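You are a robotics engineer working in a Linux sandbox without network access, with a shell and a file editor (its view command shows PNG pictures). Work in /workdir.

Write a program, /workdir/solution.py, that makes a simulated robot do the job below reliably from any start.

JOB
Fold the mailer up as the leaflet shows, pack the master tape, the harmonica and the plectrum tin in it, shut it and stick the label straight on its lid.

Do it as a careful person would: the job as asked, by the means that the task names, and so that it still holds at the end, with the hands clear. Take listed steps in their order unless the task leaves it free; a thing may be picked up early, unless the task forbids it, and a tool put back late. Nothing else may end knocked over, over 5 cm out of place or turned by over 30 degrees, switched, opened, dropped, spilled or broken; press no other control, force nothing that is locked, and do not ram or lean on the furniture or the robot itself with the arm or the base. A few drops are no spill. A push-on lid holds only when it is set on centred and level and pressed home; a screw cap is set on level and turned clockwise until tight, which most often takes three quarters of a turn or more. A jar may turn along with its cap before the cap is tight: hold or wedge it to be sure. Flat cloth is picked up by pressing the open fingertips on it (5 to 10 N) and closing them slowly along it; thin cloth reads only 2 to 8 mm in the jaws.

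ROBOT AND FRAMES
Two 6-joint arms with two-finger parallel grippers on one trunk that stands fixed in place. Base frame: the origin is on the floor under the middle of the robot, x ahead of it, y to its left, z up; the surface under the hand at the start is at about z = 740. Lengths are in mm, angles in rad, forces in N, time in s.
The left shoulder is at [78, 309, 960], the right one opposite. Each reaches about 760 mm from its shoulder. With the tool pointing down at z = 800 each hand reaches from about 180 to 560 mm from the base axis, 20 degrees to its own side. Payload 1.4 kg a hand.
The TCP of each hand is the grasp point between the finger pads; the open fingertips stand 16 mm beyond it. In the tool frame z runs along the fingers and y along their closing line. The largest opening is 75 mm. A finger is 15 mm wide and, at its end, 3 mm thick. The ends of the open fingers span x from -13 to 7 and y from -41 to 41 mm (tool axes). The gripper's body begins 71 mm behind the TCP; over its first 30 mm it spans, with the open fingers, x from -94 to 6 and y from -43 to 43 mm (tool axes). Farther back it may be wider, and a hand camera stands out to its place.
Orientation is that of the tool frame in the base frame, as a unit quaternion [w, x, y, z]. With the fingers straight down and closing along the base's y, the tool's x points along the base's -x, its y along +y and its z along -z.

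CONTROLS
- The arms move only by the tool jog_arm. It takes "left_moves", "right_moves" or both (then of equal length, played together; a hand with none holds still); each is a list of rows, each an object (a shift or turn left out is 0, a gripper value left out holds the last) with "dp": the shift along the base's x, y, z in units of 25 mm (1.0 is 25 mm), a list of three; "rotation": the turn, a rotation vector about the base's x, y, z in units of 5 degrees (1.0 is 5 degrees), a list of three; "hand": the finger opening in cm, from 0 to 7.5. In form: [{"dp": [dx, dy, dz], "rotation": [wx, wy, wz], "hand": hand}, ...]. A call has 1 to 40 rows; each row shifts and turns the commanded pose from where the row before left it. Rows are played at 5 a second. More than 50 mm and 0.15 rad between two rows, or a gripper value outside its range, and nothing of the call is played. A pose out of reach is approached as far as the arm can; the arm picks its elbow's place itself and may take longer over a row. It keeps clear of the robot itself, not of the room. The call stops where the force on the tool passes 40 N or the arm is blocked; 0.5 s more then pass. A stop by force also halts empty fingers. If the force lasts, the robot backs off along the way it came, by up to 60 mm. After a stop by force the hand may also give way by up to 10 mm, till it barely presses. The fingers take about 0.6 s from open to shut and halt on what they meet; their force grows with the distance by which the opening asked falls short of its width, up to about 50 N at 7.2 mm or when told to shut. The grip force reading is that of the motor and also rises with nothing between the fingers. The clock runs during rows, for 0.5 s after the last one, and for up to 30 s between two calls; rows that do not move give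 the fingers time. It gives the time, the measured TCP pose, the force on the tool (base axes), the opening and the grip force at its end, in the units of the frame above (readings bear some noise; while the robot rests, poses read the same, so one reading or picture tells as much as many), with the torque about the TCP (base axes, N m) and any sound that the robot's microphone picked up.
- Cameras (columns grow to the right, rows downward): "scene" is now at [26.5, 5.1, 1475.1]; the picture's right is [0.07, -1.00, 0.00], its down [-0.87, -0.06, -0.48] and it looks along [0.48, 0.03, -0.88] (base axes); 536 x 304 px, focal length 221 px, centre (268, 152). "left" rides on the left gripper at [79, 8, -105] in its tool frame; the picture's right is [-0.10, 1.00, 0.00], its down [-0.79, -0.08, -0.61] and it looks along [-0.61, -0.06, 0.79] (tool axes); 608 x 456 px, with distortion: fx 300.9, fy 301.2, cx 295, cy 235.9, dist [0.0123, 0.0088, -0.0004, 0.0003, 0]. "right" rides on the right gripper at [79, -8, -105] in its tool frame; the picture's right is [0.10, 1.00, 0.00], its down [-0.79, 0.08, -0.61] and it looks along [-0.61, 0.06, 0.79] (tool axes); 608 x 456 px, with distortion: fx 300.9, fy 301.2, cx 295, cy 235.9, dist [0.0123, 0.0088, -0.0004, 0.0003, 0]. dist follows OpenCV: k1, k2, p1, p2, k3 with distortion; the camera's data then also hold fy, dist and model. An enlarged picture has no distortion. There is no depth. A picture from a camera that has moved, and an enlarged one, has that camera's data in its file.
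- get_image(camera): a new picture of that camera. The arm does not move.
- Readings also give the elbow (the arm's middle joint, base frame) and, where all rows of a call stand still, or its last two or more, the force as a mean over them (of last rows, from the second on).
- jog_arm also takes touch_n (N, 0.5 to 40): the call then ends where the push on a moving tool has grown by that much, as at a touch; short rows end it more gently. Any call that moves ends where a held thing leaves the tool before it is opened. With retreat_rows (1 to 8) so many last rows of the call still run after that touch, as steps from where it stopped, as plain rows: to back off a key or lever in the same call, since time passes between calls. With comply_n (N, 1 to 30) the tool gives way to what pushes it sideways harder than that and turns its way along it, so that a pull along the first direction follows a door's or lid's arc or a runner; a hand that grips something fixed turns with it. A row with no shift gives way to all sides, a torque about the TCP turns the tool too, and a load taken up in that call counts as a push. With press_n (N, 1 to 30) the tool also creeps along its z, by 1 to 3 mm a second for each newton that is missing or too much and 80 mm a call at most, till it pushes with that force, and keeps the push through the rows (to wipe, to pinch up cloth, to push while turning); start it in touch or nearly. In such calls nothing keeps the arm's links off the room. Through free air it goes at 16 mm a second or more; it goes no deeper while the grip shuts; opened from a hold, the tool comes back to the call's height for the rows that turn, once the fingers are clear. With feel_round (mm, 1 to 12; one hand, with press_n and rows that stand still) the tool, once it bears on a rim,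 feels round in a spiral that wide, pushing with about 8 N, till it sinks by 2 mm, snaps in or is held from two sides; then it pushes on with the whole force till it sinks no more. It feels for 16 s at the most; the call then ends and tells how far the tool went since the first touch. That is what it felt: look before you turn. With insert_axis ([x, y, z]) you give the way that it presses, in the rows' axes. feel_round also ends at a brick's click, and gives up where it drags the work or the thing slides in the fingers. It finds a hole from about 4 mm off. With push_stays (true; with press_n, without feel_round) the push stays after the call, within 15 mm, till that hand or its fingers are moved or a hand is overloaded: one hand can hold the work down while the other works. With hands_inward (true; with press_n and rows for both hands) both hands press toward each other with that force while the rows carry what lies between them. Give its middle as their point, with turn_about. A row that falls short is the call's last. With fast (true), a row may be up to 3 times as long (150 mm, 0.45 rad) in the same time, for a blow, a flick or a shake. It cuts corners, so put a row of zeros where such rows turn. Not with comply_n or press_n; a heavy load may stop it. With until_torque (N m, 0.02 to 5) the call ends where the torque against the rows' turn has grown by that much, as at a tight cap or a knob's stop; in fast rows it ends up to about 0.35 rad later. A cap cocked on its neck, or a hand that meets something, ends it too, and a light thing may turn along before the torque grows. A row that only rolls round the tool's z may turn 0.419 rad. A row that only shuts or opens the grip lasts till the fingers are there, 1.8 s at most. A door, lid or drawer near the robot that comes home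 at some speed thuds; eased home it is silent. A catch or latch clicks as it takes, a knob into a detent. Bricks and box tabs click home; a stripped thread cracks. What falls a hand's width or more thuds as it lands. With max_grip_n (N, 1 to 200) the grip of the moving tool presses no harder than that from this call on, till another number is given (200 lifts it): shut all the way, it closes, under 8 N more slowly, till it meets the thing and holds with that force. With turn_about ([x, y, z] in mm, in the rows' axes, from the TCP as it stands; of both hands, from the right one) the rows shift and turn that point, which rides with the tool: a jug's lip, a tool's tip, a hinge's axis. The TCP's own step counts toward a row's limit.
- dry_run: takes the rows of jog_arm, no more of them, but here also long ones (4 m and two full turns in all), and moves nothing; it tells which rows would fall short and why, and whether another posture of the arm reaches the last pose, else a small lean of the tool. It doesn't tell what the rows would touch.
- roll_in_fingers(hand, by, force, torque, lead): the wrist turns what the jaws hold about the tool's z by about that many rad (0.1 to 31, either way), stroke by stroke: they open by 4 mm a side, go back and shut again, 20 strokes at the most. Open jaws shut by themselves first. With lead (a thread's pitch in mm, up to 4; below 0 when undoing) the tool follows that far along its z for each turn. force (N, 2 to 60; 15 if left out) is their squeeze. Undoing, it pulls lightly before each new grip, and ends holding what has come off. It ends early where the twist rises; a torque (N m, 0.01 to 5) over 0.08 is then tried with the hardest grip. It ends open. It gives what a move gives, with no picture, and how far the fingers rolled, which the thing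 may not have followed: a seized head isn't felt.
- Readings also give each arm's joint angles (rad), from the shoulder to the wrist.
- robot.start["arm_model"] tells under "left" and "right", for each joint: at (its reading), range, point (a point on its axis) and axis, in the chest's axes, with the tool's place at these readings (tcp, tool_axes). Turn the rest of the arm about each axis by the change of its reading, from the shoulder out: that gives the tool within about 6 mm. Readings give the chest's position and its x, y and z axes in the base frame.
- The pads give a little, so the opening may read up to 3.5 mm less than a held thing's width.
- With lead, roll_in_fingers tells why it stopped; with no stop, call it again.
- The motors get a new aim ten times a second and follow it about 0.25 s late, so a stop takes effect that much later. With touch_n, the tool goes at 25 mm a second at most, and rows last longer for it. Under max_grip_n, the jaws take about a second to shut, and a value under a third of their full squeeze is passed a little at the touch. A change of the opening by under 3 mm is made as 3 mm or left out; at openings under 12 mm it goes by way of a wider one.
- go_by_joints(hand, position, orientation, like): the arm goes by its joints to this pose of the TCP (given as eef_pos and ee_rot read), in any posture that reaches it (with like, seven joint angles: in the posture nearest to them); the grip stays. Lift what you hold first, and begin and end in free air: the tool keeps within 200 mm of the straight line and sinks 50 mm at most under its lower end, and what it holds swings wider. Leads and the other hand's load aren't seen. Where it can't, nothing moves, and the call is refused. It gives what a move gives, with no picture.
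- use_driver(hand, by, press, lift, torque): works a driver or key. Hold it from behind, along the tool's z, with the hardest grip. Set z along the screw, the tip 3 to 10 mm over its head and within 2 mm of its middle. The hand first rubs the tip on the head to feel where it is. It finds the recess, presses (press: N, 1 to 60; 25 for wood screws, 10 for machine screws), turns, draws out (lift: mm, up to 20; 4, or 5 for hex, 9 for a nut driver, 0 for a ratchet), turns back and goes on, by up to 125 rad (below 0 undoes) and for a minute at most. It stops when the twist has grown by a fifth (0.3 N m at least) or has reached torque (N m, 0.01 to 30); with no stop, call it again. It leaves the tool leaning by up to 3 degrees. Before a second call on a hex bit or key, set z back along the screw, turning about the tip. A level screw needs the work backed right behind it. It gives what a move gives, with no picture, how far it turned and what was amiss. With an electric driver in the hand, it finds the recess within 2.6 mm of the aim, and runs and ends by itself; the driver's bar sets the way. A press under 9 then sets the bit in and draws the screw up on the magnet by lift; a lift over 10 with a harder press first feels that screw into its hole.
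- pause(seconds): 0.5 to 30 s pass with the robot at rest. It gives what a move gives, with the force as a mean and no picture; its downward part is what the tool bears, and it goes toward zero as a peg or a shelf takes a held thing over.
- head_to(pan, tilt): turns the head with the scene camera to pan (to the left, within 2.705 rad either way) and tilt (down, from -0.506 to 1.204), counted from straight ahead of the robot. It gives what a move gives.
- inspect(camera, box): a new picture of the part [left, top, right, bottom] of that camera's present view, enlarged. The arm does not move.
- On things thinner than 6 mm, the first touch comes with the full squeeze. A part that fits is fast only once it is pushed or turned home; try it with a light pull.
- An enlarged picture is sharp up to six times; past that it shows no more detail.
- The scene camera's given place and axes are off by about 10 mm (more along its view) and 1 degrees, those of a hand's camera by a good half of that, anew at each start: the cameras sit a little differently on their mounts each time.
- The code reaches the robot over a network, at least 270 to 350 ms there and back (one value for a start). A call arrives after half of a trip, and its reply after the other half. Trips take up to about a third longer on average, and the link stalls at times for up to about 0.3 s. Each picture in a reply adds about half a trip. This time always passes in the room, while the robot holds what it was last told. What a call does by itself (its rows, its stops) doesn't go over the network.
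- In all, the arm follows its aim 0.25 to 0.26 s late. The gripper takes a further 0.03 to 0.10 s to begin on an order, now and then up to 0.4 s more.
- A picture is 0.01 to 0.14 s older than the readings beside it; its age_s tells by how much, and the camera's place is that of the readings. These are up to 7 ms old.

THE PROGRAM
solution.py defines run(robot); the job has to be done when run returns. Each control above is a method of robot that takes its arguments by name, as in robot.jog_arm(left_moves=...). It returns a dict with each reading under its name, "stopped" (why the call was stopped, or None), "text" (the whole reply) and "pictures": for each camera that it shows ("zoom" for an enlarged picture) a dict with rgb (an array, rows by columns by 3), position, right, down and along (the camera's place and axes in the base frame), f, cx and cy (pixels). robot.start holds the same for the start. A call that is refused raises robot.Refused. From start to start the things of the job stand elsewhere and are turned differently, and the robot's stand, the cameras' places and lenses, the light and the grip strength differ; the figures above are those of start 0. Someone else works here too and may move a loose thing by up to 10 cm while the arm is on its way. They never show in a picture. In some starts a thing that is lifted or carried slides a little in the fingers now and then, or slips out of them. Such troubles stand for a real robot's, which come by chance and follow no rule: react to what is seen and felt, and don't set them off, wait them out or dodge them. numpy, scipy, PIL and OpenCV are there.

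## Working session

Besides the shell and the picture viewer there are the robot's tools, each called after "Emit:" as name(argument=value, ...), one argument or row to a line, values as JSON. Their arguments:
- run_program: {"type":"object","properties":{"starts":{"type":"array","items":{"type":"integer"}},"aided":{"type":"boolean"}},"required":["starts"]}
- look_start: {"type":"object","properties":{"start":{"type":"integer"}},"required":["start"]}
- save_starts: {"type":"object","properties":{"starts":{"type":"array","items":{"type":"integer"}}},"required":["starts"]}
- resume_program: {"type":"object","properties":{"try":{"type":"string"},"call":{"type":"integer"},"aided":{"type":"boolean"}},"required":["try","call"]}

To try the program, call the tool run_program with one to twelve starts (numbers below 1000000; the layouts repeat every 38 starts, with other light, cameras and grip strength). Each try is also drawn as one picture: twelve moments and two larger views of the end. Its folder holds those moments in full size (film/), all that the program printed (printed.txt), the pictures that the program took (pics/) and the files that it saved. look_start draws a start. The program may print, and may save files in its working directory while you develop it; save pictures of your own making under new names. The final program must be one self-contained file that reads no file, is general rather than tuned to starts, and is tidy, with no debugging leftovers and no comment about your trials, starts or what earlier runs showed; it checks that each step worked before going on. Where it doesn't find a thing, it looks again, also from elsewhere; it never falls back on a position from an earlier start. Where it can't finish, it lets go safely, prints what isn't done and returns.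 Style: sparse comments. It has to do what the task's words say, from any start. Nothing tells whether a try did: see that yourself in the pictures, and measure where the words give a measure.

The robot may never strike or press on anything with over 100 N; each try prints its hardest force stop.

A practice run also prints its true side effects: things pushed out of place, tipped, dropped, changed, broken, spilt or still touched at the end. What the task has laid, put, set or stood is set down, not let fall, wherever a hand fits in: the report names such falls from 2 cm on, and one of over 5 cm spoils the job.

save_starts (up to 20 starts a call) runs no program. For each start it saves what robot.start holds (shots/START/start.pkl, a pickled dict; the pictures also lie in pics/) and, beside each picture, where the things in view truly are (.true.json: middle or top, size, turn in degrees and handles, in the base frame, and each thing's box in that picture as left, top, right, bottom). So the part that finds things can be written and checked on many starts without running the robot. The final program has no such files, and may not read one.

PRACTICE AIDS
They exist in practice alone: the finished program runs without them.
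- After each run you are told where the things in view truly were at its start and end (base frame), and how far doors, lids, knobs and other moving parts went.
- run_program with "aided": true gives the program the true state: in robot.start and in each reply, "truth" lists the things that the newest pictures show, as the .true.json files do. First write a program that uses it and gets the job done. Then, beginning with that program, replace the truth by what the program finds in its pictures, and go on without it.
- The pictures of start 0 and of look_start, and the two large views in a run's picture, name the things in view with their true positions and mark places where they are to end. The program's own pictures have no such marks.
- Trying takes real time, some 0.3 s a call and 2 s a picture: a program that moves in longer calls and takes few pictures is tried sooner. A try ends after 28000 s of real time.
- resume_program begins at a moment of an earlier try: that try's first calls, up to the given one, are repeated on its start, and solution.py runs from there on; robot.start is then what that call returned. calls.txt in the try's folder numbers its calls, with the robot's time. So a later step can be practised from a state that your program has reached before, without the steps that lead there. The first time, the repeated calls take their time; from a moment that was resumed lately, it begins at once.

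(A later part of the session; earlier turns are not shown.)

```bash
cd /workdir && cat devrun.py dev2.py; cat rig.py
```

```text
import sys, traceback
from dev2 import *
import see, room, plan, cal, task, lid, pack, label, job
from job import *
for mod in (see, room, plan, cal, task, lid, pack, label, job): mod.log=log
TAGS='look back front right left tape harmonica tin tray flaps wing shut label'.split()
def main(robot, resume=None, until=None, steps=None, tries=None):
    if resume:
        g,e=DevRig.restore(robot,*resume); m=e['m']; first=TAGS.index(resume[1])+1
    else:
        g=DevRig(robot); m=Mailer(level(*MIDDLE,0)); first=0
    todo=[(f.__name__,f) for f in steps] if steps else list(zip(TAGS,job.STEPS.values()))[first:TAGS.index(until)+1 if until else None]
    try:
        for tag,f in todo:
            log('==',tag)
            if not attempt(g,m,f): log('GAVE UP'); break
            g.checkpoint(tag,m=m)
    except Exception: log('CRASH',traceback.format_exc())
    finally: g.dump()
def which(robot, cands):
    """pick the (run, tag, ...) whose checkpoint matches robot.start"""
    def miss(c):
        d,_=pickle.load(open(rundir(c[0])+f'/cp_{c[1]}.pkl','rb'))
        return sum(np.abs(np.subtract(d['reply'][k],robot.start[k])).sum() for k in ('time','left_eef_pos','right_eef_pos'))
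    return min(cands,key=miss)
import pickle, os, time, sys
import rig as R_
from rig import *
np.set_printoptions(precision=1, suppress=True, linewidth=200)
def log(*a):
    f=sys._getframe(1)
    if type(f.f_locals.get('rig')).__name__=='Rehearsal': return
    with open('log.txt', 'a') as f: print(*[round(float(x),2) if isinstance(x,(float,np.floating)) else x for x in a], file=f)
R_.log=log
SHORT={'mailer front wall':'front','mailer back wall':'back','mailer lid':'lid','mailer tuck flap':'tuck'}
for s_,n_ in (('left','L'),('right','R')):
    for a_,b_ in (('outer wall','outer'),('wall top','top'),('inner wall','inner'),('front ear','fear'),('back ear','bear'),('lid wing','wing')): SHORT[f'mailer {s_} {a_}']=b_+n_
def rundir(run):
    import glob
    return f'/workdir/runs/{run}' if os.path.isdir(f'/workdir/runs/{run}') else sorted(glob.glob(f'/workdir/runs/{run}*'))[-1]
class DevRig(Rig):
    def __init__(self, robot):
        self.n=0; self.rec=[]; self.truth={t['name']:t for t in robot.start.get('truth',[])}; self.views=[]
        super().__init__(robot)
    def call(self,name,**k):
        r=super().call(name,**k); self.n+=1
        for t in r.get('truth',[]): self.truth[t['name']]=dict(t,n=self.n)
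        if r.get('stopped'): log('STOPPED',self.n,r['stopped'])
        if name=='jog_arm':
            for l in r['text'].split('\n'):
                if not l.startswith(('stops so far','stopped in','truth','time','left_','right_','chest','head','left joints','right joints')): log('  TEXT',self.n,l[:200])
        return r
    def look(self,*a,**k):
        v=super().look(*a,**k)
        self.views.append(dict(n=self.n,cam=a[0],T=v.T.copy(),f=v.f,c=v.c,k=v.k,rgb=v.rgb,hidden=v.hidden,wood=v.wood,truth=dict(self.truth),arms=[(x.at,x.opening,x.q) for x in self.arms]))
        return v
    def play(self,*a,**k):
        try: super().play(*a,**k)
        finally: self.note()
    def note(self):
        import check
        A=[check.arm_balls(x.hand,x.at,x.opening) for x in self.arms]; d=check.ball_gap(A[0][0],A[1][0]); mg=[np.degrees(min((x.q-Q_LOW).min(),(Q_HIGH-x.q).min())) for x in self.arms]
        if d<30 or min(mg)<4: log('  TIGHT',self.n,'hands',round(d),'joint margins',np.array(mg))
        self.rec.append(dict(n=self.n,t=self.reply['time'],arms=[dict(q=x.q,lag=x.lag,at=x.at,aim=x.aim,felt=x.felt,push=x.push,way=x.way,cmd=x.command) for x in self.arms],reply={a:b for a,b in self.reply.items() if a not in('pictures','truth')}))
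    def show(self,a,tag=''):
        log(tag,self.n,a.hand[0],'tip',apply(a.at,TIP),'err',apply(a.at,TIP)-apply(a.aim,TIP),'lag',np.degrees(a.lag),'F',a.felt,'open',a.opening)
    def watch(self,tag): self.look('left')
    def angles(self):
        t=self.truth.get('mailer',{}); c=t.get('centre',[0,0,0])
        return (f"@{c[0]:.0f},{c[1]:.0f},{c[2]-741:.0f},{t.get('yaw',0):.0f} " if t.get('n',0)>=self.n-1 else '')+' '.join(f"{SHORT[n]}={t['now']}" for n, t in sorted(self.truth.items()) if 'now' in t and n in SHORT and t.get('n',0)>=self.n-1 and abs(t['now'])>.15)
    def dump(self):
        pickle.dump(self.rec,open('rec.pkl','wb')); pickle.dump(self.views,open('views.pkl','wb'))
    def checkpoint(self,tag,**extra):
        d={k:v for k,v in self.__dict__.items() if k not in('robot','rec','views')}
        pickle.dump((d,extra),open(f'cp_{tag}.pkl','wb')); log('CHECKPOINT',tag,'call',self.n,'t',self.reply['time'])
    @classmethod
    def restore(cls,robot,run,tag):
        import glob
        d,extra=pickle.load(open(rundir(run)+f'/cp_{tag}.pkl','rb'))
        self=cls.__new__(cls); self.__dict__.update(d); self.robot=robot; self.rec=[]; self.views=[]
        for a in self.arms: a.lost=a.contact is TIP or np.allclose(a.contact,TIP); a.contact=TIP if a.lost else RAIL
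        extra['m'].doubts=[]
        if not hasattr(extra['m'],'latched'): extra['m'].latched=[h for h in HANDS if extra['m'].angles.get('outer'+h[0].upper(),0)>75]
        if run[:3]<='076': self.tray_home=None; self.clicks=d.get('clicks',0)
        return self,extra
def load_view(d):
    v=View(dict(rgb=d['rgb'],position=d['T'][:3,3],right=d['T'][:3,0],down=d['T'][:3,1],along=d['T'][:3,2],f=d['f'][0],fy=d['f'][1],cx=d['c'][0]+.5,cy=d['c'][1]+.5,dist=d['k']))
    v.hidden=d['hidden']; v.wood=d.get('wood'); return v

def tool_at(box,point,z,x,tip=TIP):
    R=box[:3,:3]@tool_axes(z,x)
    return pose(apply(box,point)-R@np.array(tip,float),R)
import re
from arm import *
from scipy.optimize import least_squares
from scipy.spatial import cKDTree

DOWN = np.array([0, 0, -1.])
UP = -DOWN
BODY = np.array([155, 850.])
BULK = np.array([(84, 0, -119, 28), (-41, 0, -54, 80.)])
LEVER = np.array([450, 450, 380, 250, 200, 100.])


class Failed(Exception):
    pass


def log(*a):
    pass


def body_room(T):
    """How far a hand is from where the robot would stop it for its own body."""
    return ((apply(T, BULK[:, :3])[:, ::2] - BODY).max(1) - BULK[:, 3]).min()


class Rig:
    """Motion and pictures, in a frame in which the table top is level at z = TABLE."""

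    def __init__(self, robot):
        self.robot, self.reply = robot, robot.start
        self.left, self.right = self.arms = [Arm(h, robot.start) for h in HANDS]
        self.head = View(robot.start['pictures']['scene'])
        self.head_fix, self.woods, self.things, self.empty = np.eye(4), {}, {}, {}
        self.clicks, self.tray_home, self.label_plan, self.working = 0, None, None, self.right

    def call(self, name, **arguments):
        try:
            reply = getattr(self.robot, name)(**arguments)
        except self.robot.Refused as refusal:
            raise Failed(refusal)
        self.clicks += str(reply.get('heard')).count('click')
        return reply

    def move(self, goals, speed=30, spin=7, grip=None, push=None, rest=0, **options):
        """Lead the arms through lists of true poses, openings and fingertip forces; speed and spin are mm and degrees a row."""
        grip, push = grip or {}, push or {}
        goals = {a: [g] if isinstance(g, np.ndarray) else list(g) for a, g in goals.items()}
        for a in (*grip, *push):
            goals.setdefault(a, [a.aim])
        forces = {a: np.reshape(push.get(a, a.push), (-1, 3)).astype(float) for a in goals}
        paths, pushes, marks = {a: [] for a in goals}, {a: [] for a in goals}, [0]
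        for i in range(max(map(len, goals.values()))):
            legs = {a: (g[min(i, len(g) - 1)], forces[a][min(i, len(forces[a]) - 1)]) for a, g in goals.items()}
            n = int(np.ceil(max(max(*np.array(gap(a.aim, T)) / (speed, spin), np.linalg.norm(F - a.push) / 4, .5)
                                for a, (T, F) in legs.items()) - 1e-6))
            for a, (T, F) in legs.items():
                paths[a] += [between(a.aim, T, (k + 1) / n) for k in range(n)]
                pushes[a] += [a.push + (F - a.push) * (k + 1) / n for k in range(n)]
                a.aim, a.push = T, F
            marks.append(marks[-1] + n)
        openings = {a: np.interp(range(marks[-1] + 1), marks, [a.grip, *g]) if np.ndim(g) else [g] for a, g in grip.items()}
        for a in grip:
            a.grip = openings[a][-1]
        return self.play({a: a.rows(paths[a], pushes[a]) for a in goals}, openings, max(rest, any(map(np.ndim, grip.values()))), **options)

    def play(self, plans, openings, rest=0, **options):
        """Send commanded poses and openings to the robot. After a harmless halt the rest is sent anew."""
        count, shortfall, jolts = max(map(len, plans.values())), 0, 0
        still = [a for a in self.arms if all(gap(a.command, T)[0] < 1 for T in plans.get(a, ()))]
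        steps = [{a: (p[min(i, count - 1)], openings[a][i] if i < len(openings.get(a, ())) else None) for a, p in plans.items()}
                 for i in range(count + rest)]
        widths, places = {}, {a: a.at for a in self.arms if a not in plans}
        while steps:
            rows, marks = {a: [] for a in steps[0]}, []
            for i, step in enumerate(steps):
                n = int(max(max(np.array(gap(a.command, T)) / (49, 8.5)) for a, (T, _) in step.items())) + 1
                if len(marks) + n > 40:
                    break
                for a in rows:
                    T, width = step.get(a, (a.command, None))
                    row = {'dp': ((T[:3, 3] - a.command[:3, 3]) / 25 / n).round(5).tolist(),
                           'rotation': (np.degrees(rotvec(T[:3, :3] @ a.command[:3, :3].T)) / 5 / n).round(5).tolist()}
                    rows[a] += [row if width is None else dict(row, hand=float(np.clip(width, 0, 75)) / 10)] * n
                    a.command = T
                marks += [(i, [a.command for a in self.arms])] * n
            self.reply = self.call('jog_arm', **{a.hand + '_moves': r for a, r in rows.items()}, **options)
            stopped = self.reply['stopped'] or ''
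            short = re.findall(r'(left|right) hand out of reach.*row (\d+):.*short by ([\d.]+) mm', self.reply['text'])
            shortfall += sum(float(mm) + 3 for *_, mm in short)
            ends = [int(row) for row in re.findall(r'in row (\d+)', stopped) + [row for _, row, _ in short]]
            last, commands = marks[min([len(marks), *ends]) - 1]
            for a, T in zip(self.arms, commands):
                a.command = read_pose(self.reply, a.hand) if stopped else T
                a.lost |= bool(stopped or short)
                a.read(self.reply)
            jolt = 'force' in stopped and any(a.hand + ' hand' in stopped and np.linalg.norm(a.felt) < 28 for a in still)
            jolts += jolt
            harmless = not stopped or jolt or 'held thing left' in stopped and not any(len(a.load) for a in self.arms)
            if not harmless or jolts > 2:
                self.give_up(stopped)
            if shortfall > 25:
                self.give_up('a hand could not get to its aim')
            if any(gap(a.at, T)[0] > 20 for a, T in places.items()):
                self.give_up('the hand that held the mailer has slipped')
            widths.update({a: width for step in steps[:last + 1] for a, (_, width) in step.items() if width is not None})
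            steps = steps[last + (not stopped):]
            if stopped:
                steps[0] = {a: (steps[0].get(a, (T,))[0], widths.get(a)) for a, T in zip(self.arms, commands)}

    def give_up(self, reason):
        for a in self.arms:
            a.aim, a.way, a.push = a.at, np.zeros(6), np.zeros(3)
        raise Failed(reason)

    def resync(self, a):
        """In free air: give the arm an absolute aim, so that its commanded pose is known again."""
        T = read_pose(self.reply, a.hand)
        x, y, z, w = Rot.from_matrix(T[:3, :3]).as_quat()
        self.reply = self.call('go_by_joints', hand=a.hand, position=T[:3, 3].tolist(), orientation=[w, x, y, z],
                               like=list(self.reply[a.hand + '_joint angles']))
        a.command, a.lost = T, False
        a.read(self.reply)

    def swing(self, goals, **options):
        """Go straight in joint space."""
        paths = {}
        for a, T in goals.items():
            q0, q1 = ik(a.hand, a.aim)[0], ik(a.hand, T)[0]
            paths[a] = [chain(a.hand, q0 + (q1 - q0) * t)[2] for t in np.linspace(0, 1, 5)[1:]]
        return self.move(paths, **{'speed': 45, 'spin': 8, **options})

    def travel(self, a, goal, obstacles, opening=None, **options):
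        """Go through free air, round the obstacles and the other arm."""
        if a.lost:
            self.resync(a)
        self.working, other = a, self.arms[a is self.left]
        tree = cKDTree(np.vstack([obstacles, arm_points(other.hand, ik(other.hand, other.aim)[0], other.opening)]))
        width = max(a.opening, opening or 0)
        stops = [ik(a.hand, T)[0] for T in (a.aim, goal)]

        def room(q):
            T = chain(a.hand, q)[2]
            p = np.vstack([arm_points(a.hand, q, width), apply(T, a.load)])
            return min(tree.query(p, distance_upper_bound=40)[0].min(), p[:, 2].min() - TABLE,
                       (p[:, ::2] - BODY).max(1).min(), body_room(T) + 12)

        def span(p, q):
            return np.linalg.norm((p - q) * LEVER)
        ends = [(q, room(q)) for q in stops]

        def roomy(q, wanted):
            return room(q) > min(wanted, *(r - 4 + span(q, end) / 8 for end, r in ends))

        @lru_cache(None)
        def clear(i, j, wanted):
            way = np.linspace(stops[i], stops[j], int(span(stops[i], stops[j]) / 20) + 2)[1:-1]
            return all(roomy(q, wanted) for q in np.roll(way, len(way) // 2, 0))
        dice = np.random.default_rng(0)
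        for wanted in (35, 35, 35, 24, 24, 14, 14, 6):
            routes = sorted(((0, i, j, 1) for i in range(len(stops)) for j in range(len(stops))),
                            key=lambda r: sum(span(stops[i], stops[j]) for i, j in zip(r, r[1:])))
            route = next((r for r in routes if all(clear(*sorted(r[k:k + 2]), wanted) for k in (0, 2, 1))), None)
            if route:
                break
            for _ in range(50):
                q = (stops[0] + (stops[1] - stops[0]) * np.clip(dice.uniform(-.3, 1.3), 0, 1)
                     + dice.normal(size=6) * dice.uniform(20, 130) / LEVER.clip(250))
                if min((q - Q_LOW).min(), (Q_HIGH - q).min(), q[2] - .4) > .09 and roomy(q, wanted + 3):
                    stops.append(q)
        else:
            raise Failed('the %s arm found no free way' % a.hand)
        way = [q for i, j in zip(route, route[1:]) if i != j
               for q in np.linspace(stops[i], stops[j], int(span(stops[i], stops[j]) / 80) + 2)[1:]]
        log('travel', a.hand, route, wanted, len(stops), round(sum(span(stops[i], stops[j]) for i, j in zip(route, route[1:]))), [round(min(r, 99)) for _, r in ends])
        return self.move({a: [chain(a.hand, q)[2] for q in way]}, grip=None if opening is None else {a: opening},
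                         **{'speed': 42, 'spin': 8, **options})

    def grip(self, a, opening, rest=3, **options):
        a.grip = opening
        self.play({a: [a.command]}, {a: [opening]}, rest, **options)

    def lead(self, a, steps, brace=None, most=4., stray=22, **options):
        """Go through (pose, expected force) steps, and learn from each miss what force the work really takes. A bracing arm pushes back."""
        extra = np.zeros(3)
        for T, push in steps:
            for _ in range(3):
                self.move({a: T}, push={a: push + extra, **({brace: -push - extra} if brace else {})}, rest=1, **options)
                miss = apply(T, TIP) - apply(a.at, TIP)
                log('lead', miss, extra, self.angles())
                if np.linalg.norm(miss) > stray:
                    raise Failed('the %s hand was held off its way' % a.hand)
                extra = extra + .6 * np.linalg.solve(a.compliance(a.q) + np.eye(3), miss)
                extra *= most / max(np.linalg.norm(extra), most)
                if np.linalg.norm(miss) < 6:
                    break

    def look(self, camera, box=None):
        if box is None:
            reply = self.call('get_image', camera=camera)
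        else:
            reply = self.call('inspect', camera=camera, box=[float(b) for b in box])
        view = View(next(iter(reply['pictures'].values())))
        if camera == 'scene':
            view.T = view.T @ self.head_fix
        else:
            a = self.arms[HANDS.index(camera)]
            view.T = a.at @ a.lens()
        hidden = np.zeros(view.size[::-1], np.uint8)
        parts = [block((100, 168), (-350, 350), (TABLE, 855))] * (camera == 'scene')
        for a in self.arms:
            hand = [apply(a.at, p) for p in hand_parts(a.opening)]
            parts += hand[:-3] if a.hand == camera else hand + a.links()
        for p in parts:
            if apply(inv(view.T), p)[:, 2].min() > 5:
                cv2.fillConvexPoly(hidden, cv2.convexHull(view.project(p).clip(-5e3, 5e3).astype(np.int32)), 1)
        view.hidden = cv2.dilate(hidden, np.ones((9, 9), np.uint8))
        if camera not in self.woods:
            self.woods[camera] = view.wood_tint(grid((360, -450), (760, 450), 8, TABLE))
        view.wood = self.woods[camera]
        return view

    def turn_head(self, pan, tilt):
        self.call('head_to', pan=pan, tilt=tilt)
        self.head = self.look('scene')
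        return self.head

    def zoom(self, points, margin=10):
        """An enlarged picture from the head that holds these points."""
        uv = self.head.project(np.array(points))
        lo, hi = uv.min(0) - margin, uv.max(0) + margin
        return self.look('scene', [*np.maximum(lo, 0), *np.minimum(hi, self.head.size)])


def grid(lo, hi, step, z):
    X, Y = np.meshgrid(np.arange(lo[0], hi[0], step), np.arange(lo[1], hi[1], step))
    return np.stack([X, Y, np.full(X.shape, z)], -1)


def level(x, y, yaw, z=TABLE):
    return pose((x, y, z), rz(np.radians(yaw)))


def yaw_of(T):
    return np.degrees(np.arctan2(T[1, 0], T[0, 0]))


def wrap(angle, period=360):
    return (angle + period / 2) % period - period / 2


def park_pose(a):
    return pose((250, 420 * a.side, 1000), tool_axes(DOWN, (-1, 0, 0)))
```

```bash
cd /workdir && sed -n 1,90p model.py; cat geo.py; sed -n 1,135p task.py
```

```text
import cv2
from functools import cached_property, lru_cache
from scipy.ndimage import map_coordinates
from kin import *


def mirrored(points, sx=1, sy=1):
    return [(x * sx, y * sy) for x, y in points]


def both_sides(half):
    return half + mirrored(half[::-1], -1)


def both_ends(half):
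    return half + mirrored(half[::-1], 1, -1)


def make_panels():
    """name: (parent, point on the crease, axis of the crease, outline); x to the right, y toward the lid."""
    panels = {
        'floor': (None, None, None, both_sides([(83.3, -56.5), (83.3, 56.5)])),
        'front': ('floor', (0, -56.5), (-1, 0), both_sides([(80, -56.5), (80, -127.4), (11, -127.4), (9.5, -122), (5.5, -118)])),
        'back': ('floor', (0, 56.5), (1, 0), both_sides([(80, 56.5), (80, 127.2)])),
        'lid': ('back', (0, 127.2), (1, 0), both_sides([(72.3, 127.2), (72.3, 237.2)])),
        'tuck': ('lid', (0, 237.2), (1, 0), both_sides([(67, 237.2), (67, 278), (64.5, 288), (59, 295), (52, 299.5), (43, 301.3)]))}
    ear = [(80, 59.2), (127.5, 59.2), (131.7, 63.5), (131.7, 109.5), (106.5, 123.5), (80, 125.4)]
    wing = [(72.3, 129.5), (83, 130.5), (93, 134.5), (105, 143), (118, 157), (133.2, 175.5), (133.2, 208), (72.3, 229.5)]
    for s, n in ((-1, 'L'), (1, 'R')):
        for name, parent, x, outline in (
                ('outer', 'floor', 83.3, both_ends([(83.3, 56.5), (91, 57.9), (154.3, 57.9)])),
                ('top', 'outer' + n, 154.3, both_ends([(154.3, 53.7), (161.1, 53.6)])),
                ('inner', 'top' + n, 161.1, both_ends([(161.1, 53.6), (228.7, 50.8)])),
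                ('fear', 'front', 80, mirrored(ear, 1, -1)), ('bear', 'back', 80, ear), ('wing', 'lid', 72.3, wing)):
            panels[name + n] = (parent, (s * x, 0), (0, -s), mirrored(outline, s))
    return panels


PANELS = make_panels()
CARD = 1.0


def panel_poses(angles):
    out = {'floor': pose((0, 0, CARD))}
    for name, (parent, point, axis, _) in PANELS.items():
        if parent:
            a = np.radians(angles.get(name, 0))
            R = rx(a * axis[0]) if axis[0] else ry(a * axis[1])
            p = np.array([*point, 0.])
            out[name] = out[parent] @ pose(p - R @ p, R)
    return out


def make_samples(step=4):
    out = {}
    for name, (_, _, _, outline) in PANELS.items():
        a = np.array(outline, float)
        b = np.roll(a, -1, 0)
        way = np.sign(np.sum(a[:, 0] * b[:, 1] - a[:, 1] * b[:, 0]))
        rows = []
        for p, q in zip(a, b):
            n = int(np.linalg.norm(q - p) / step)
            d = unit(q - p)
            rows += [(*(p + (q - p) * (i + .5) / n), 0, *d * way, 0) for i in range(n)]
        out[name] = np.array(rows)
    return out


def make_cloud(outline, step=10):
    outline = np.array(outline, 'f4')
    lo, hi = outline.min(0), outline.max(0)
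    xs, ys = (np.linspace(a, b, int((b - a) / step) + 2) for a, b in zip(lo, hi))
    return np.array([(x, y, 0) for x in xs for y in ys if cv2.pointPolygonTest(outline, (float(x), float(y)), True) > -3])


SAMPLES = make_samples()
CLOUDS = {name: make_cloud(panel[3]) for name, panel in PANELS.items()}


TINTS = {'wood': (0, 0), 'grey': (-.34, -.06), 'teal': (-1, .28), 'green': (-.74, .56), 'purple': (-.55, -.42), 'maroon': (-.05, -.5),
         'red': (1, -.62), 'yellow': (.75, .3), 'brown': (.62, -.05)}


class View:
    hidden = wood = None

    def __init__(self, pic):
        self.rgb = pic['rgb']
        self.T = pose(pic['position'], np.column_stack([pic['right'], pic['down'], pic['along']]))
        self.T[:3, :3] = Rot.from_matrix(self.T[:3, :3]).as_matrix()
from rig import *

EDGE = np.array([-7, 2.8, 13.])


def flap_axes(lean, twist, spin, way):
    """Fingers down and closing across a crease; then spun, twisted along the crease and leaned outward (degrees)."""
    lean, twist, spin = np.radians([lean, twist * way, spin * way])
    return ry(lean) @ rx(twist) @ rz(spin) @ tool_axes(DOWN, (0, -way, 0))


def placed(frame, point, R, tip=TIP):
    R = frame[:3, :3] @ R
    return pose(apply(frame, point) - R @ tip, R)


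def crease(box, x, y, outward):
    return box @ level(x, y, outward, 1.5)


def polar(angle, r, y=0., behind=0.):
    return ry(-np.radians(angle)) @ (r, y, -behind)
from cal import *

ROLL = [(22, 52, 40, 1), (45, 48, 74, 1), (70, 37, 74, 1.5), (90, 28, 68, 2),
        (112, 17, 58, 2), (135, 10, 46, 2), (158, 4, 29, 1), (178, 0, 11, 0)]


def hold(rig, a, T, force=16):
    rig.move({a: raised(T, 14)}, speed=20)
    rig.move({a: [T, T]}, push={a: [DOWN * 0, DOWN * force]}, speed=6, rest=1)


def let_go(rig, a, *then):
    rig.move({a: [a.aim, raised(a.aim, 8), *then]}, push={a: [DOWN * 2, DOWN * 0]}, speed=20)


def flap_normal(F, angle):
    return F[:3, :3] @ polar(angle + 90, 1)


def over_edge(F, way, reach, y):
    return placed(F, (reach + 10, y, 70), flap_axes(9, -10, 7, way), EDGE * (1, way, 1))


def get_under(rig, a, F, way, reach, y, angle):
    """Press a fingertip against the edge of a flat flap, then twist it: friction lifts the flap and the tip's corner gets under it."""
    tip, inward = EDGE * (1, way, 1), -F[:3, 0]

    def at(x, z, lean, twist=-10, spin=7):
        return placed(F, (x, y, z), flap_axes(lean, twist, spin, way), tip)

    def felt():
        x, _, z = apply(inv(F) @ a.at, tip)
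        return np.hypot(x, z), z
    if angle > 10:
        return rig.move({a: at(reach + 5, 25, 42, 25, 2)}, speed=15)
    for lean, low in ((13, -3), (9, -1.5), (16, -3), (11, -5), (5, -3), (13, -1.5)):
        rig.move({a: at(reach + 11, 16, lean)}, speed=20)
        rig.move({a: [at(reach + 9, z, lean) for z in (8, low)]}, push={a: [0 * UP, DOWN]}, speed=5)
        rig.move({a: at(reach - 3, low, lean)}, push={a: 3 * inward + 1.5 * DOWN}, rest=1)
        r, table = felt()
        if abs(r - reach) < 10 and abs(table) < 7:
            rig.move({a: at(r, table, lean)}, push={a: 5.5 * inward + 1.5 * DOWN}, rest=1)
            r, table = felt()
            steps = [(3, lean, 2, 7), (6.5, lean, 16, 7), (10.5, lean, 30, 5), (13.5, 19, 30, 2), (17.5, 28, 28, 2)]
            rig.move({a: [at(np.sqrt(r * r - z * z), table + z, *turns) for z, *turns in steps]}, push={a: 5.5 * inward}, speed=6, spin=6)
            log('under', r - reach, table, felt()[0] - r, rig.angles())
            if felt()[0] > r - 9:
                return rig.move({a: at(np.sqrt(r * r - 32 * 32), 32, 42, 25, 2)}, push={a: 4.5 * inward}, speed=6, spin=6)
        log('no edge', r - reach, table)
        rig.move({a: [raised(a.aim, 6), at(reach + 15, 35, lean)]}, push={a: 0 * UP}, speed=15)
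    raise Failed('a flap could not be lifted')


def sweep(rig, a, F, way, steps, **options):
    """Push a flap round its crease; a step is (angle, radius, place along the crease, lean, twist, force)."""
    poses = [placed(F, polar(angle, r, y, 2), flap_axes(lean, twist, 0, way)) for angle, r, y, lean, twist, _ in steps]
    rig.move({a: poses}, push={a: [flap_normal(F, s[0]) * s[5] for s in steps]}, **options)
    log('sweep', steps[-1], rig.angles())


def fold_back_wall(rig, m):
    L, R = rig.arms
    F = crease(m.T, 0, 56.5, 90)
    rest = tip_pose(apply(m.T, (0, -12, 2)), hand_axes(L, 55))
    go(rig, m, L, raised(rest, 70), 0)
    go(rig, m, R, over_edge(F, 1, 245, 5), 0)
    confirm(rig, m)
    hold(rig, L, rest, 18)
    get_under(rig, R, F, 1, 245, 5, m.angles.get('back', 0))
    sweep(rig, R, F, 1, [(14, 234, 5, 58, 22, 0), (24, 228, 5, 68, 20, 0), (36, 220, 5, 70, 15, 1),
                         (50, 212, 5, 72, 15, 1), (63, 200, 5, 72, 15, 1)], speed=16)
    sweep(rig, R, F, 1, [(63, 130, 5, 72, 15, 1), (66, 62, 5, 68, 15, 3), (90, 60, 5, 56, 15, 5),
                         (115, 60, 5, 48, 15, 7), (141, 60, 5, 42, 15, 10)], speed=12, rest=85)
    sweep(rig, R, F, 1, [(115, 60, 5, 48, 15, 3), (90, 60, 5, 56, 15, 0), (60, 70, 5, 62, 15, 0), (40, 140, 5, 55, 15, 0)], speed=15)
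    let_go(rig, L, raised(rest, 70))
    m.angles['back'] = 84


def fold_front_wall(rig, m):
    """Rock the blank back by its standing lid to get a finger under the front wall, then fold that."""
    L, R = rig.arms
    F, B = crease(m.T, 0, -56.5, -90), crease(m.T, 0, 56.5, 90)
    rest = tip_pose(apply(m.T, (35, 13, 2)), hand_axes(R, 3, 24))

    def lid(turned, r=220):
        return placed(B, polar(m.angles['back'] + turned, r, -25, -3), flap_axes(4, 22, 0, 1))

    def edge(r, z, lean=18):
        return placed(F, (r, -28, z), flap_axes(lean, 20, 0, -1))
    go(rig, m, L, edge(84, 50), 0)
    go(rig, m, R, lid(9, 270), 0)
    confirm(rig, m)
    rig.move({R: lid(9), L: edge(84, 9)}, speed=20)
    rig.move({R: lid(-33)}, speed=10, rest=2)
    log('rocked', rig.angles())
    rig.move({L: edge(55, 9, 36)}, speed=10, spin=5)
    rig.move({R: [lid(0), lid(9, 270)]}, speed=12)
    m.angles['back'] -= 14
    go(rig, m, R, pose(m.T[:3, :3] @ (10, -22, 60)) @ rest)
    hold(rig, R, rest, 14)
    log('held', rig.angles())
    sweep(rig, L, F, -1, [(22, 57, -28, 46, 20, 2), (45, 57, -25, 52, 20, 3), (65, 56, -22, 52, 10, 3.5),
                          (90, 56, -22, 53, 0, 4), (115, 56, -22, 54, 0, 6), (141, 56, -22, 55, 0, 10)], speed=10, rest=85)
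    sweep(rig, L, F, -1, [(115, 56, -22, 54, 0, 3), (90, 56, -22, 50, 0, 0), (60, 70, -22, 40, 0, 0), (60, 130, -22, 25, 0, 0)], speed=15)
    m.angles['front'] = 82
    stand_by(rig, m, L)
    let_go(rig, R, pose(m.T[:3, :3] @ (20, -5, 95)) @ rest)


def check_pinch(a, name):
    if not .8 < a.opening < 7:
        raise Failed('the %s hand missed the %s' % (a.hand, name))


def carry(rig, m, path):
    """Slide the mailer along by its front wall."""
    R = rig.right
    F = crease(m.T, 0, -56.5, -90)
    grasp = inv(m.T) @ placed(F, polar(m.angles['front'], 44, 40), flap_axes(3, 26, 0, -1))
    above = pose(-45 * grasp[:3, 2]) @ grasp
    go(rig, m, R, m.T @ above, 40, rest=1)
    confirm(rig, m)
    rig.move({R: m.T @ grasp}, speed=12, rest=1)
    rig.grip(R, 0, 3)
    log('pinch', R.opening, rig.angles())
    check_pinch(R, 'front wall')
    rig.move({R: [B @ grasp for B in path]}, speed=15, spin=5, rest=1)
    m.T = path[-1]
    rig.grip(R, 36, 2)
    rig.move({R: m.T @ above})


def side_frame(m, a):
    """The crease of the side wall on this arm's side; y runs toward the lid on the right, toward the front on the left."""
    return crease(m.T, -83.3 * a.side, 0, 90 + 90 * a.side)
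```

```bash
cd /workdir && cat cal.py; sed -n 1,110p plan.py; grep -n "def tool_axes" -A8 kin.py; grep -n "def hand_axes" -A8 *.py | head -20; grep -n "def hand_parts" -A25 arm.py kin.py | head -60
```

```text
from plan import *


def calibrate_head(rig, m):
    """Fit the head camera and the flat blank to each other."""
    box, uv = m.T, rig.head.project(m.points())
    lo, hi = np.maximum(uv.min(0) - 8, 0), np.minimum(uv.max(0) + 8, rig.head.size)
    mid = (lo[1] + hi[1]) / 2
    views = [rig.look('scene', (lo[0], top, hi[0], bottom)) for top, bottom in ((lo[1], mid), (mid, hi[1]))]
    x, _, good, total = fit(views, lambda x: (box @ level(*x[:3], 0), {}, [v.T @ nudge(x[3:]) for v in views]),
                            [30, 30, 10, 6, 6, 10, .7, .7, .7], (30, 20, 12, 8, 5, 3, 3))
    log('head', x, good, total)
    if good < .6 * total or good < 150:
        return False
    rig.head_fix, rig.head.T, m.T = rig.head_fix @ nudge(x[3:]), rig.head.T @ nudge(x[3:]), box @ level(*x[:3], 0)
    return True


def viewing_pose(target, distance, R):
    return pose(np.array(target) - R @ (np.array([79, 0, -105]) + distance * np.array([-.61, 0, .79])), R)


def sight_blank(rig, a, box):
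    view = rig.look(a.hand)
    A = view.T @ inv(a.mount)
    x, C, good, total = fit([view], lambda x: (box, {}, [A @ nudge(x) @ a.mount]), [12] * 3 + [4] * 3,
                            (40, 30, 20, 10, 6, 4, 3, 3) if len(a.sightings) < 2 else (24, 14, 8, 4, 3, 3))
    log('sight', a.hand, x, good, total)
    if good > .6 * total and good > 90:
        a.sightings.append((a.q, a.slack, A @ nudge(x), np.linalg.cholesky(C + np.diag([.3] * 3 + [.07] * 3) ** 2)))
        refit_arm(a)


def sight_fingers(rig, a):
    """Find the open fingertips in the hand's own picture: that ties the camera to them."""
    view = rig.look(a.hand, (165, 160, 425, 290))
    points, ways = [], []
    for s in (-1, 1):
        edge = (np.array([(6, 5.7, -6), (6, 2.5, 14.5), (6, 0, 16), (-4, 0, 16), (-24, 0, -4)]) + (0, a.opening / 2, 0)) * (1, s, 1)
        for i, n in ((0, 8), (2, 4), (3, 8)):
            points += [edge[i] + (edge[i + 1] - edge[i]) * t for t in np.linspace(.2, .8, n)]
            ways += [unit(edge[i + 1] - edge[i]) * s] * n
    points, ways = np.array(points), np.array(ways)
    light, x = np.log(view.smooth.mean(-1) + 6), np.zeros(6)

    def pixels(x, p=points):
        return view.project(p, a.mount @ nudge(x * MODEL_SIGMA[12:18]))

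    def misses(x):
        return np.sum((pixels(x) - seen) * n, 1)
    for reach in (36, 24, 14, 8, 4, 4):
        uv = pixels(x)
        d = pixels(x, points + ways) - uv
        n = d[:, ::-1] * (-1, 1) / np.linalg.norm(d, axis=1, keepdims=True)
        steps = np.arange(-reach - 2, reach + 2.1, .5)
        profile = view.sample(light, uv[:, None] + steps[:, None] * n[:, None])
        rise = np.minimum(profile[:, 6:-2] - profile[:, 2:-6], 1) * (profile[:, :-8] < view.wood[2] - .35)
        seen, keep = uv + steps[4:-4][rise.argmax(1), None] * n, rise.max(1) > .12
        for _ in range(3):
            weights = keep / (2 + 8 * (misses(x) / reach) ** 2)
            x = least_squares(lambda x: np.r_[misses(x) * weights, x], x).x
    keep &= np.abs(misses(x)) < 2.5
    log('fingers', a.hand, x * MODEL_SIGMA[12:18], keep.sum(), len(keep))
    if keep.mean() > .8:
        a.fingers = (view.f, view.c, points[keep], seen[keep], n[keep])
        a.model[12:18] = x * MODEL_SIGMA[12:18]


def refit_arm(a):
    def errors(y):
        m = MODEL_MEAN + y * MODEL_SIGMA
        out = [y]
        if a.fingers:
            f, c, points, seen, n = a.fingers
            p = apply(inv(a.lens(m)), points)
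            out.append(np.sum((p[:, :2] / p[:, 2:] * f + c - seen) * n, 1) / 4)
        for q, way, seen, L in a.sightings:
            E = inv(seen) @ a.true_pose(q, way, m) @ a.lens(m) @ inv(a.mount)
            out.append(np.linalg.solve(L, np.r_[E[:3, 3], np.degrees(rotvec(E[:3, :3]))]))
        return np.concatenate(out)
    before = a.at
    result = least_squares(errors, (a.model - MODEL_MEAN) / MODEL_SIGMA, loss='soft_l1', f_scale=2.5, max_nfev=6)
    a.model = MODEL_MEAN + result.x * MODEL_SIGMA
    a.aim = a.at @ inv(before) @ a.aim


def calibrate_arm(rig, m, a):
    """Look at the flat blank from many postures and fit the arm's errors."""
    centre, tree = apply(m.T, (0, 30, 0)), cKDTree(obstacles(rig))
    away = unit(centre - (60, 300 * a.side, TABLE))
    a.sightings = []
    for lean, tilt, roll, distance in ((0, 0, 0, 300), (10, 30, -50, 240), (-35, 20, -80, 230), (-40, -30, 10, 200),
                                       (0, -35, 70, 230), (-25, 10, 95, 220), (5, 40, 30, 230), (-5, -10, -30, 190),
                                       (-45, 35, 40, 210), (-20, -35, -70, 230)):
        for shrink, short in sorted(product((1, .8, .6, .4), (0, 50, 100, 150, 200)), key=lambda o: o[1] / 240 - o[0]):
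            R = rz(np.arctan2(away[1], away[0])) @ rot((0, 1, 0), lean * shrink) @ rot((1, 0, 0), tilt * shrink) @ rot(UP, roll * shrink)
            T = viewing_pose(centre - short * away, distance, R @ tool_axes(DOWN, (-1, 0, 0)))
            T[2, 3] += max(0, TABLE + 110 - apply(T, hand_points(0))[:, 2].min())
            if room_at(tree, a, T, margin=30) > 15 and (T[:3, :3] @ (-.61, 0, .79))[2] < -.55:
                go(rig, m, a, T, 0 if a.fingers else 75, rest=1)
                if not a.fingers:
                    sight_fingers(rig, a)
                sight_blank(rig, a, m.T)
                break
    go(rig, m, a, park_pose(a), rest=1)
    refit_arm(a)
    log('arm', a.hand, len(a.sightings), a.model[:18])
    return len(a.sightings) >= 5


def refine(m, views, free, slop):
    k = 3 + len(free)

    def state(x):
        angles = {**m.angles, **{n: m.angles.get(n, 0) + d for n, d in zip(free, x[3:])}}
        return m.T @ level(*x[:3], 0), angles, [v.T @ nudge(x[k + 6 * i:]) for i, v in enumerate(views)]
    loose = [s for i in range(len(views)) for s in ([1.5] * 3 + [.4] * 3 if i else [1] * 3 + [.1] * 3)]
    x, _, good, total = fit(views, state, [*slop, *free.values(), *loose], (30, 20, 12, 7, 4, 3))
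    m.T, m.angles, _ = state(x)
    log('locate', m.T[:2, 3], yaw_of(m.T), {n: round(m.angles[n]) for n in free}, 'moved', x[:3], good, total)
    return good / max(total, 40)


def sight_mailer(rig, guesses, free, slop, hands):
    """The guess that fits new pictures best, and the share of its outline that shows in them."""
    views = [rig.zoom(np.vstack([g.points() for g in guesses])), *map(rig.look, hands)]
    return max(((g, refine(g, views, free, slop)) for g in guesses), key=lambda o: o[1])


def locate(rig, m, free=None, slop=(8, 8, 3), hands=HANDS, rivals=(), least=.5):
    """Fit the mailer's place and the angles of the free panels, which may also stand as in the rivals. Returns how far it was off."""
    for reach, turn in ((0, 0), (150, 60), (300, 180)):
        start = Mailer(m.T, m.angles)
        if reach:
            seek(rig.look('scene'), start, reach, turn)
        seen, share = sight_mailer(rig, [Mailer(start.T, {**m.angles, **r}) for r in ({}, *rivals)], free or {}, slop, hands)
        if share > (.5 if reach else least):
            moved = seen.distance(m.T)
            m.T, m.angles = seen.T, seen.angles
            log('   truth', rig.truth.get('mailer', {}).get('centre'), rig.truth.get('mailer', {}).get('yaw'), rig.angles())
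            return moved
    raise Failed('the mailer could not be made out')


def gauge(rig, m, *names):
    """Find the angles of these panels at which the mailer's silhouette matches the teal in new pictures best."""
    def mismatch(name, angle):
        return sum(np.sum((silhouette(v, m.T, {**m.angles, name: angle}) != v.teal) & (v.hidden == 0)) for v in views)
    views = [rig.zoom(np.vstack([m.points(), Mailer(m.T, {**m.angles, **dict.fromkeys(names, 0)}).points()])), *map(rig.look, HANDS)]
    for name in names:
        m.angles[name] = min(range(0, 101, 4), key=lambda angle: mismatch(name, angle))
    log('gauge', {n: m.angles[n] for n in names}, rig.angles())


def confirm(rig, m):
    """With the hands poised over it, the mailer has to be where it was."""
    if not isinstance(rig, Rehearsal):
        seen, share = sight_mailer(rig, [Mailer(m.T, m.angles)], {}, (8, 8, 3), HANDS)
        if share < .35 or seen.distance(m.T) > 18:
            raise Failed('the mailer is no longer where it was')


def slide(rig, m, end, poses):
    for a, p in poses.items():
        go(rig, m, a, raised(p[0], 70), 0, rest=1)
    confirm(rig, m)
    drag(rig, poses)
    m.T = end
    stand_by(rig, m, *poses)
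    locate(rig, m, slop=(20, 20, 8))


def slide_blank(rig, m, goal):
    slide(rig, m, *press_spots(rig, m, slide_path(rig, m, goal)))


def slide_by_floor(rig, m, goal):
    path = [m.T, *slide_path(rig, m, goal)[:7]]
    touch = inv(m.T) @ tip_pose(apply(m.T, (0, -5, 2)), hand_axes(rig.left, 42))
    slide(rig, m, path[-1], {rig.left: [T @ touch for T in path]})
from room import *
from copy import copy
from itertools import product

ROOM = 25
PRESS_SPOTS = np.array([(x, y, 2) for x, y in both_sides([(190, 0), (135, 0), (85, -85), (85, 85), (80, 185),
                                                            (30, 255), (35, -85), (35, 160), (50, 0)])])


def hand_axes(a, out=0, near=0, spin=0):
    """Fingers down, camera toward the robot; then spun, leaned toward the robot and leaned to the arm's own side."""
    out, near, spin = np.radians([out * a.side, near, spin * a.side])
    return rx(-out) @ ry(-near) @ rz(-spin) @ tool_axes(DOWN, (-1, 0, 0))


def tip_pose(point, R, tip=TIP):
    return pose(np.array(point, float) - R @ tip, R)


def raised(T, by):
    return pose(UP * by) @ T


def backed(T, by):
    return T @ pose((0, 0, -by))


def go(rig, m, a, T, opening=None, **options):
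    rig.travel(a, T, np.vstack([m.cloud(), obstacles(rig)]), opening, **options)


def stand_by(rig, m, *arms):
    for a in arms or rig.arms:
        go(rig, m, a, tip_pose((290, 260 * a.side, TABLE + 200), hand_axes(a, 46, 22, 60)), rest=1)


def room_at(tree, a, T, opening=0, push=0 * UP, margin=0):
    """The least room in mm that a hand has: to things, to the robot's body and, at 3 mm a degree, to the joints' limits."""
    q, play = a.joints_for(T)
    u, hand = q + a.yielding(q, push), arm_points(a.hand, ik(a.hand, T)[0], opening, 2)
    return min(3 * np.degrees(min(play, (u - Q_LOW).min(), (Q_HIGH - u).min())),
               body_room(chain(a.hand, u)[2]) + 5, tree.query(hand, distance_upper_bound=ROOM + margin)[0].min() - margin)


def spare_reach(a, T):
    """How far the arm is from being stretched out, where its friction makes fine moves jump."""
    _, shoulder, elbow, wrist = chain(a.hand, a.joints_for(T)[0])[0][:4]
    return np.linalg.norm(elbow - shoulder) + np.linalg.norm(wrist - elbow) - np.linalg.norm(wrist - shoulder)


class Cramped(Exception):
    pass


class Phantom(Arm):
    at = property(lambda self: self.aim)


class Rehearsal:
    """Stands in for the rig: moves nothing, and keeps the least room that a piece of work leaves."""

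    def __init__(self, rig, m, tree, needed):
        vars(self).update(vars(rig), things=dict(rig.things), m=m, tree=tree, needed=needed, room=ROOM, heard=0)
        self.left, self.right = self.arms = [copy(a) for a in rig.arms]
        for a in self.arms:
            a.__class__ = Phantom

    @property
    def clicks(self):
        self.heard += 2
        return self.heard

    def angles(self): return ''  # dev

    def note(self, room):
        self.room = min(self.room, room)
        if self.room <= self.needed:
            raise Cramped

    def move(self, goals, grip=None, push=None, **_):
        for a, opening in (grip or {}).items():
            self.grip(a, np.max(opening))
        for a, poses in goals.items():
            poses, pushes = np.reshape(poses, (-1, 4, 4)), np.reshape((push or {}).get(a, a.push), (-1, 3))
            for i, T in enumerate(poses):
                a.aim, a.push = T, pushes[min(i, len(pushes) - 1)]
                self.note(room_at(self.tree, a, T, a.opening, a.push))

    def travel(self, a, goal, _, opening=None, **__):
        self.move({a: goal}, {a: a.opening if opening is None else opening}, {a: 0 * UP})

    def lead(self, a, steps, *_, **__):
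        for T, push in steps:
            self.move({a: T}, push={a: push})
            self.note(spare_reach(a, T))

    def grip(self, a, opening, *_, **__):
        a.opening = max(opening, 5)


def choose(rig, m, work, options, things=None):
    """Rehearse the work for (cost, arguments) options; returns the arguments that leave most room for their cost, and that room."""
    tree, best = cKDTree(obstacles(rig) if things is None else things), (-np.inf, None, None)
    for cost, arguments in sorted(options, key=lambda o: o[0]):
        if ROOM - cost <= best[0]:
            break
        trial = Rehearsal(rig, Mailer(m.T, m.angles), tree, best[0] + cost)
        try:
            work(trial, trial.m, *arguments)
            best = (trial.room - cost, arguments, trial.room)
57:def tool_axes(z, x):
58-    z = unit(z)
59-    x = unit(np.asarray(x, float) - z * np.dot(x, z))
60-    return np.column_stack([x, np.cross(z, x), z])
61-
62-
63-def chain(hand, q):
64-    """Joint points, joint axes and the tool pose for six joint angles."""
65-    s = SIDE[hand]
final.py:942:def hand_axes(a, out=0, near=0, spin=0):
final.py-943-    """Fingers down, camera toward the robot; then spun, leaned toward the robot and leaned to the arm's own side."""
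final.py-944-    out, near, spin = np.radians([out * a.side, near, spin * a.side])
final.py-945-    return rx(-out) @ ry(-near) @ rz(-spin) @ tool_axes(DOWN, (-1, 0, 0))
final.py-946-
final.py-947-
final.py-948-def tip_pose(point, R, tip=TIP):
final.py-949-    return pose(np.array(point, float) - R @ tip, R)
final.py-950-
--
plan.py:10:def hand_axes(a, out=0, near=0, spin=0):
plan.py-11-    """Fingers down, camera toward the robot; then spun, leaned toward the robot and leaned to the arm's own side."""
plan.py-12-    out, near, spin = np.radians([out * a.side, near, spin * a.side])
plan.py-13-    return rx(-out) @ ry(-near) @ rz(-spin) @ tool_axes(DOWN, (-1, 0, 0))
plan.py-14-
plan.py-15-
plan.py-16-def tip_pose(point, R, tip=TIP):
plan.py-17-    return pose(np.array(point, float) - R @ tip, R)
plan.py-18-
--
arm.py:25:def hand_parts(opening):
arm.py-26-    """Convex pieces of the gripper and its camera, in the tool frame."""
arm.py-27-    parts = []
arm.py-28-    for s in (-1, 1):
arm.py-29-        cuts = [block((x, 6), (s * opening / 2, s * (opening / 2 + t)), (z,)) for z, x, t in FINGER]
arm.py-30-        parts += [np.vstack(pair) for pair in zip(cuts, cuts[1:])]
arm.py-31-    return parts + [block((-94, 6), (-44, 44), (-66, -86)), block((-73, -15), (-29, 29), (-86, -140)),
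arm.py-32-                    block((-94, -70), (-16, 16), (-86, -104)), block((-20, 70), (-12, 12), (-113, -123)),
arm.py-33-                    block((66, 98), (-22, 22), (-102, -134))]
arm.py-34-
arm.py-35-
arm.py-36-def filled(part, step=20):
arm.py-37-    """Points throughout a piece that is given by its eight corners."""
arm.py-38-    p = part.reshape(2, 2, 2, 3)
arm.py-39-    for axis in range(3):
arm.py-40-        a, b = np.moveaxis(p, axis, 0)
arm.py-41-        p = np.moveaxis(np.linspace(a, b, int(np.abs(b - a).max() / step) + 2), 0, axis)
arm.py-42-    return p.reshape(-1, 3)
arm.py-43-
arm.py-44-
arm.py-45-@lru_cache(None)
arm.py-46-def hand_points(opening):
arm.py-47-    return np.vstack([filled(p) for p in hand_parts(opening)])
arm.py-48-
arm.py-49-
arm.py-50-def arm_links(hand, q):
```

```bash
cd /workdir && sed -n 90,215p model.py | grep -n "class Mailer" -A45; cat check.py | sed -n 30,67p; cat p3.py; grep -n -E "^ ?4(7[0-9]|8[0-9]|9[0-9])" runs/087_start129/calls.txt | cut -c1-120
```

```text
SD={}
for n,(_,_,_,o) in PANELS.items():
    im=np.zeros((1200,1200),np.uint8); cv2.fillPoly(im,[np.round((np.array(o)+600)).astype(np.int32)],1)
    SD[n]=cv2.distanceTransform(1-im,cv2.DIST_L2,5)
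def panel_gaps(balls,box,angles):
    out={}
    for n,P in panel_poses(angles).items():
        p=apply(inv(box@P),balls[:,:3]); i=np.clip(np.round(p[:,:2]+600).astype(int),0,1199)
        out[n]=(np.hypot(SD[n][i[:,1],i[:,0]],p[:,2])-1.5-balls[:,3]).min()
    return out
def report(box,angles,poses,tag='',tipzone=22,near=15):
    """poses: {hand:(T,opening)}"""
    s=tag; B={}
    for h,(T,o) in poses.items():
        b,m,n=arm_balls(h,T,o); B[h]=b
        far=np.r_[apply(inv(T),b[:n,:3])[:,2]<16-tipzone,np.ones(len(b)-n,bool)]
        g=panel_gaps(b[far],box,angles)
        q=ik(h,T)[0]; j=np.argmin(np.minimum(q-Q_LOW,Q_HIGH-q))
        body=b[apply(inv(T),b[:,:3])[:,2]<-45]
        s+=f' | {h[0]} m{np.degrees(m):.0f}(j{j}) tab{(body[:,2]-body[:,3]).min()-740:.0f} '+' '.join(f'{k}:{v:.0f}' for k,v in g.items() if v<near and (angles.get(k,0) or k[1:4]=='ear' or k[:3] in('lid','win','tuc','inn')))
    if len(B)==2: s+=f' | hands {ball_gap(B["left"],B["right"]):.0f}'
    return s
def render(box,angles,poses,k=1.):
    ims=[]
    for V in (np.array([[1,0,0],[0,-1,0],[0,0,1.]]),np.array([[1,0,0],[0,0,-1],[0,-1,0.]]),np.array([[0,1,0],[0,0,-1],[1,0,0.]])):
        im=np.full((420,520,3),255,np.uint8); items=[]
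        c=np.array([260,250 if V[2,2] else 380])
        for n,P in panel_poses(angles).items():
            items.append((apply(P,[(x,y,0) for x,y in PANELS[n][3]])@V.T,(150,150,0),False))
        for h,(T,o) in poses.items():
            for p in hand_parts(o): items.append((apply(inv(box)@T,p)@V.T,(0,0,200) if h=='right' else (200,0,0),True))
            P=apply(inv(box),chain(h,ik(h,T)[0])[0])@V.T
            cv2.polylines(im,[(P[:,:2]*k+c).astype(np.int32)],False,(170,170,170),3)
        for p,col,hull in items:
            uv=(p[:,:2]*k+c).astype(np.int32)
            cv2.polylines(im,[cv2.convexHull(uv) if hull else uv],True,col,1,cv2.LINE_AA)
        ims.append(im)
    return np.hstack(ims)
from p1 import *
import pack
plan.log=lambda *a:0
def aside(g,m,o):
    pl,room=plan_tray(g,m,tray_shifts(g,range(-90,61,30),range(-130,-69,20),(0,-130))); o.append(f'ASIDE{(pl[1]-g.tray)[:2,3].round()} r{room:.0f}')
    g.tray_home=g.tray; note_tray(g,pl[1])
for s in map(int,sys.argv[1:]):
    g,m,t=scene(s); t0=time.time(); o=[]
    def stage(opts,*steps):
        T,r=place_for(g,m,opts,*steps); tray=cKDTree(g.things['tray']); ps=min(tray.query(Mailer(P,m.angles).cloud())[0].min() for P in slide_path(g,m,T))
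        if min(r,ps+4)<=14 and g.tray_home is None:
            o.append(f'(r{r:.0f} p{ps:.0f})'); aside(g,m,o); T,r=place_for(g,m,opts,*steps)
        tree=cKDTree(obstacles(g)); ps=min(tree.query(Mailer(P,m.angles).cloud())[0].min() for P in slide_path(g,m,T))
        o.append(f'{T[0,3]:.0f},{T[1,3]:.0f},{yaw_of(T):.0f} r{r:.0f}'+(f' p{ps:.0f}' if ps<15 else '')); m.T=T
    stage(places(408,71,179),fold_back_wall)
    m.angles=dict(back=82); stage(places(408,31,179),fold_front_wall)
    m.angles=dict(back=67,front=82); stage(places(430,-3,-91),right_work)
    m.angles=dict(back=87,front=87,**FULL('R')); stage(places(420,-75,-92),left_work)
    m.angles.update(FULL('L'))
    things=np.vstack([obstacles(g),tray_solid(g.tray if g.tray_home is None else g.tray_home)])
    m.T,r=place_for(g,m,places(433,-93,-92),fold_right_flaps,fold_loose_wing,shut_mailer,things=things); T=m.T; o.append(f'{T[0,3]:.0f},{T[1,3]:.0f},{yaw_of(T):.0f} r{r:.0f}')
    m.angles.update(lid=90,tuck=90,wingL=90,wingR=90); label.log=lambda *a:o.append(f'label r{a[4]:.0f}') if a[0]=='label plan' else 0; plan_label(g,m)
    print(s,' | '.join(o),'%.0fs'%(time.time()-t0),flush=True)
470:470 1120.0 s jog_arm
471:471 1121.7 s jog_arm
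472:472 1123.3 s jog_arm
473:473 1125.2 s jog_arm
474:474 1127.3 s jog_arm
475:475 1128.9 s jog_arm
476:476 1131.8 s jog_arm
477:477 1133.3 s jog_arm
478:478 1135.7 s jog_arm
479:479 1137.5 s jog_arm
480:480 1142.1 s jog_arm
481:481 1144.8 s jog_arm
482:482 1148.2 s jog_arm
483:483 1149.9 s go_by_joints
484:484 1154.1 s jog_arm
485:485 1155.9 s go_by_joints
486:486 1160.2 s jog_arm
487:487 1161.2 s inspect
488:488 1162.1 s get_image
489:489 1162.9 s get_image
490:490 1175.0 s jog_arm
491:491 1177.1 s jog_arm
492:492 1179.2 s jog_arm
493:493 1180.8 s jog_arm
494:494 1184.7 s jog_arm
495:495 1188.4 s jog_arm
496:496 1189.2 s inspect
497:497 1190.1 s get_image
498:498 1190.9 s get_image
499:499 1203.7 s inspect
```

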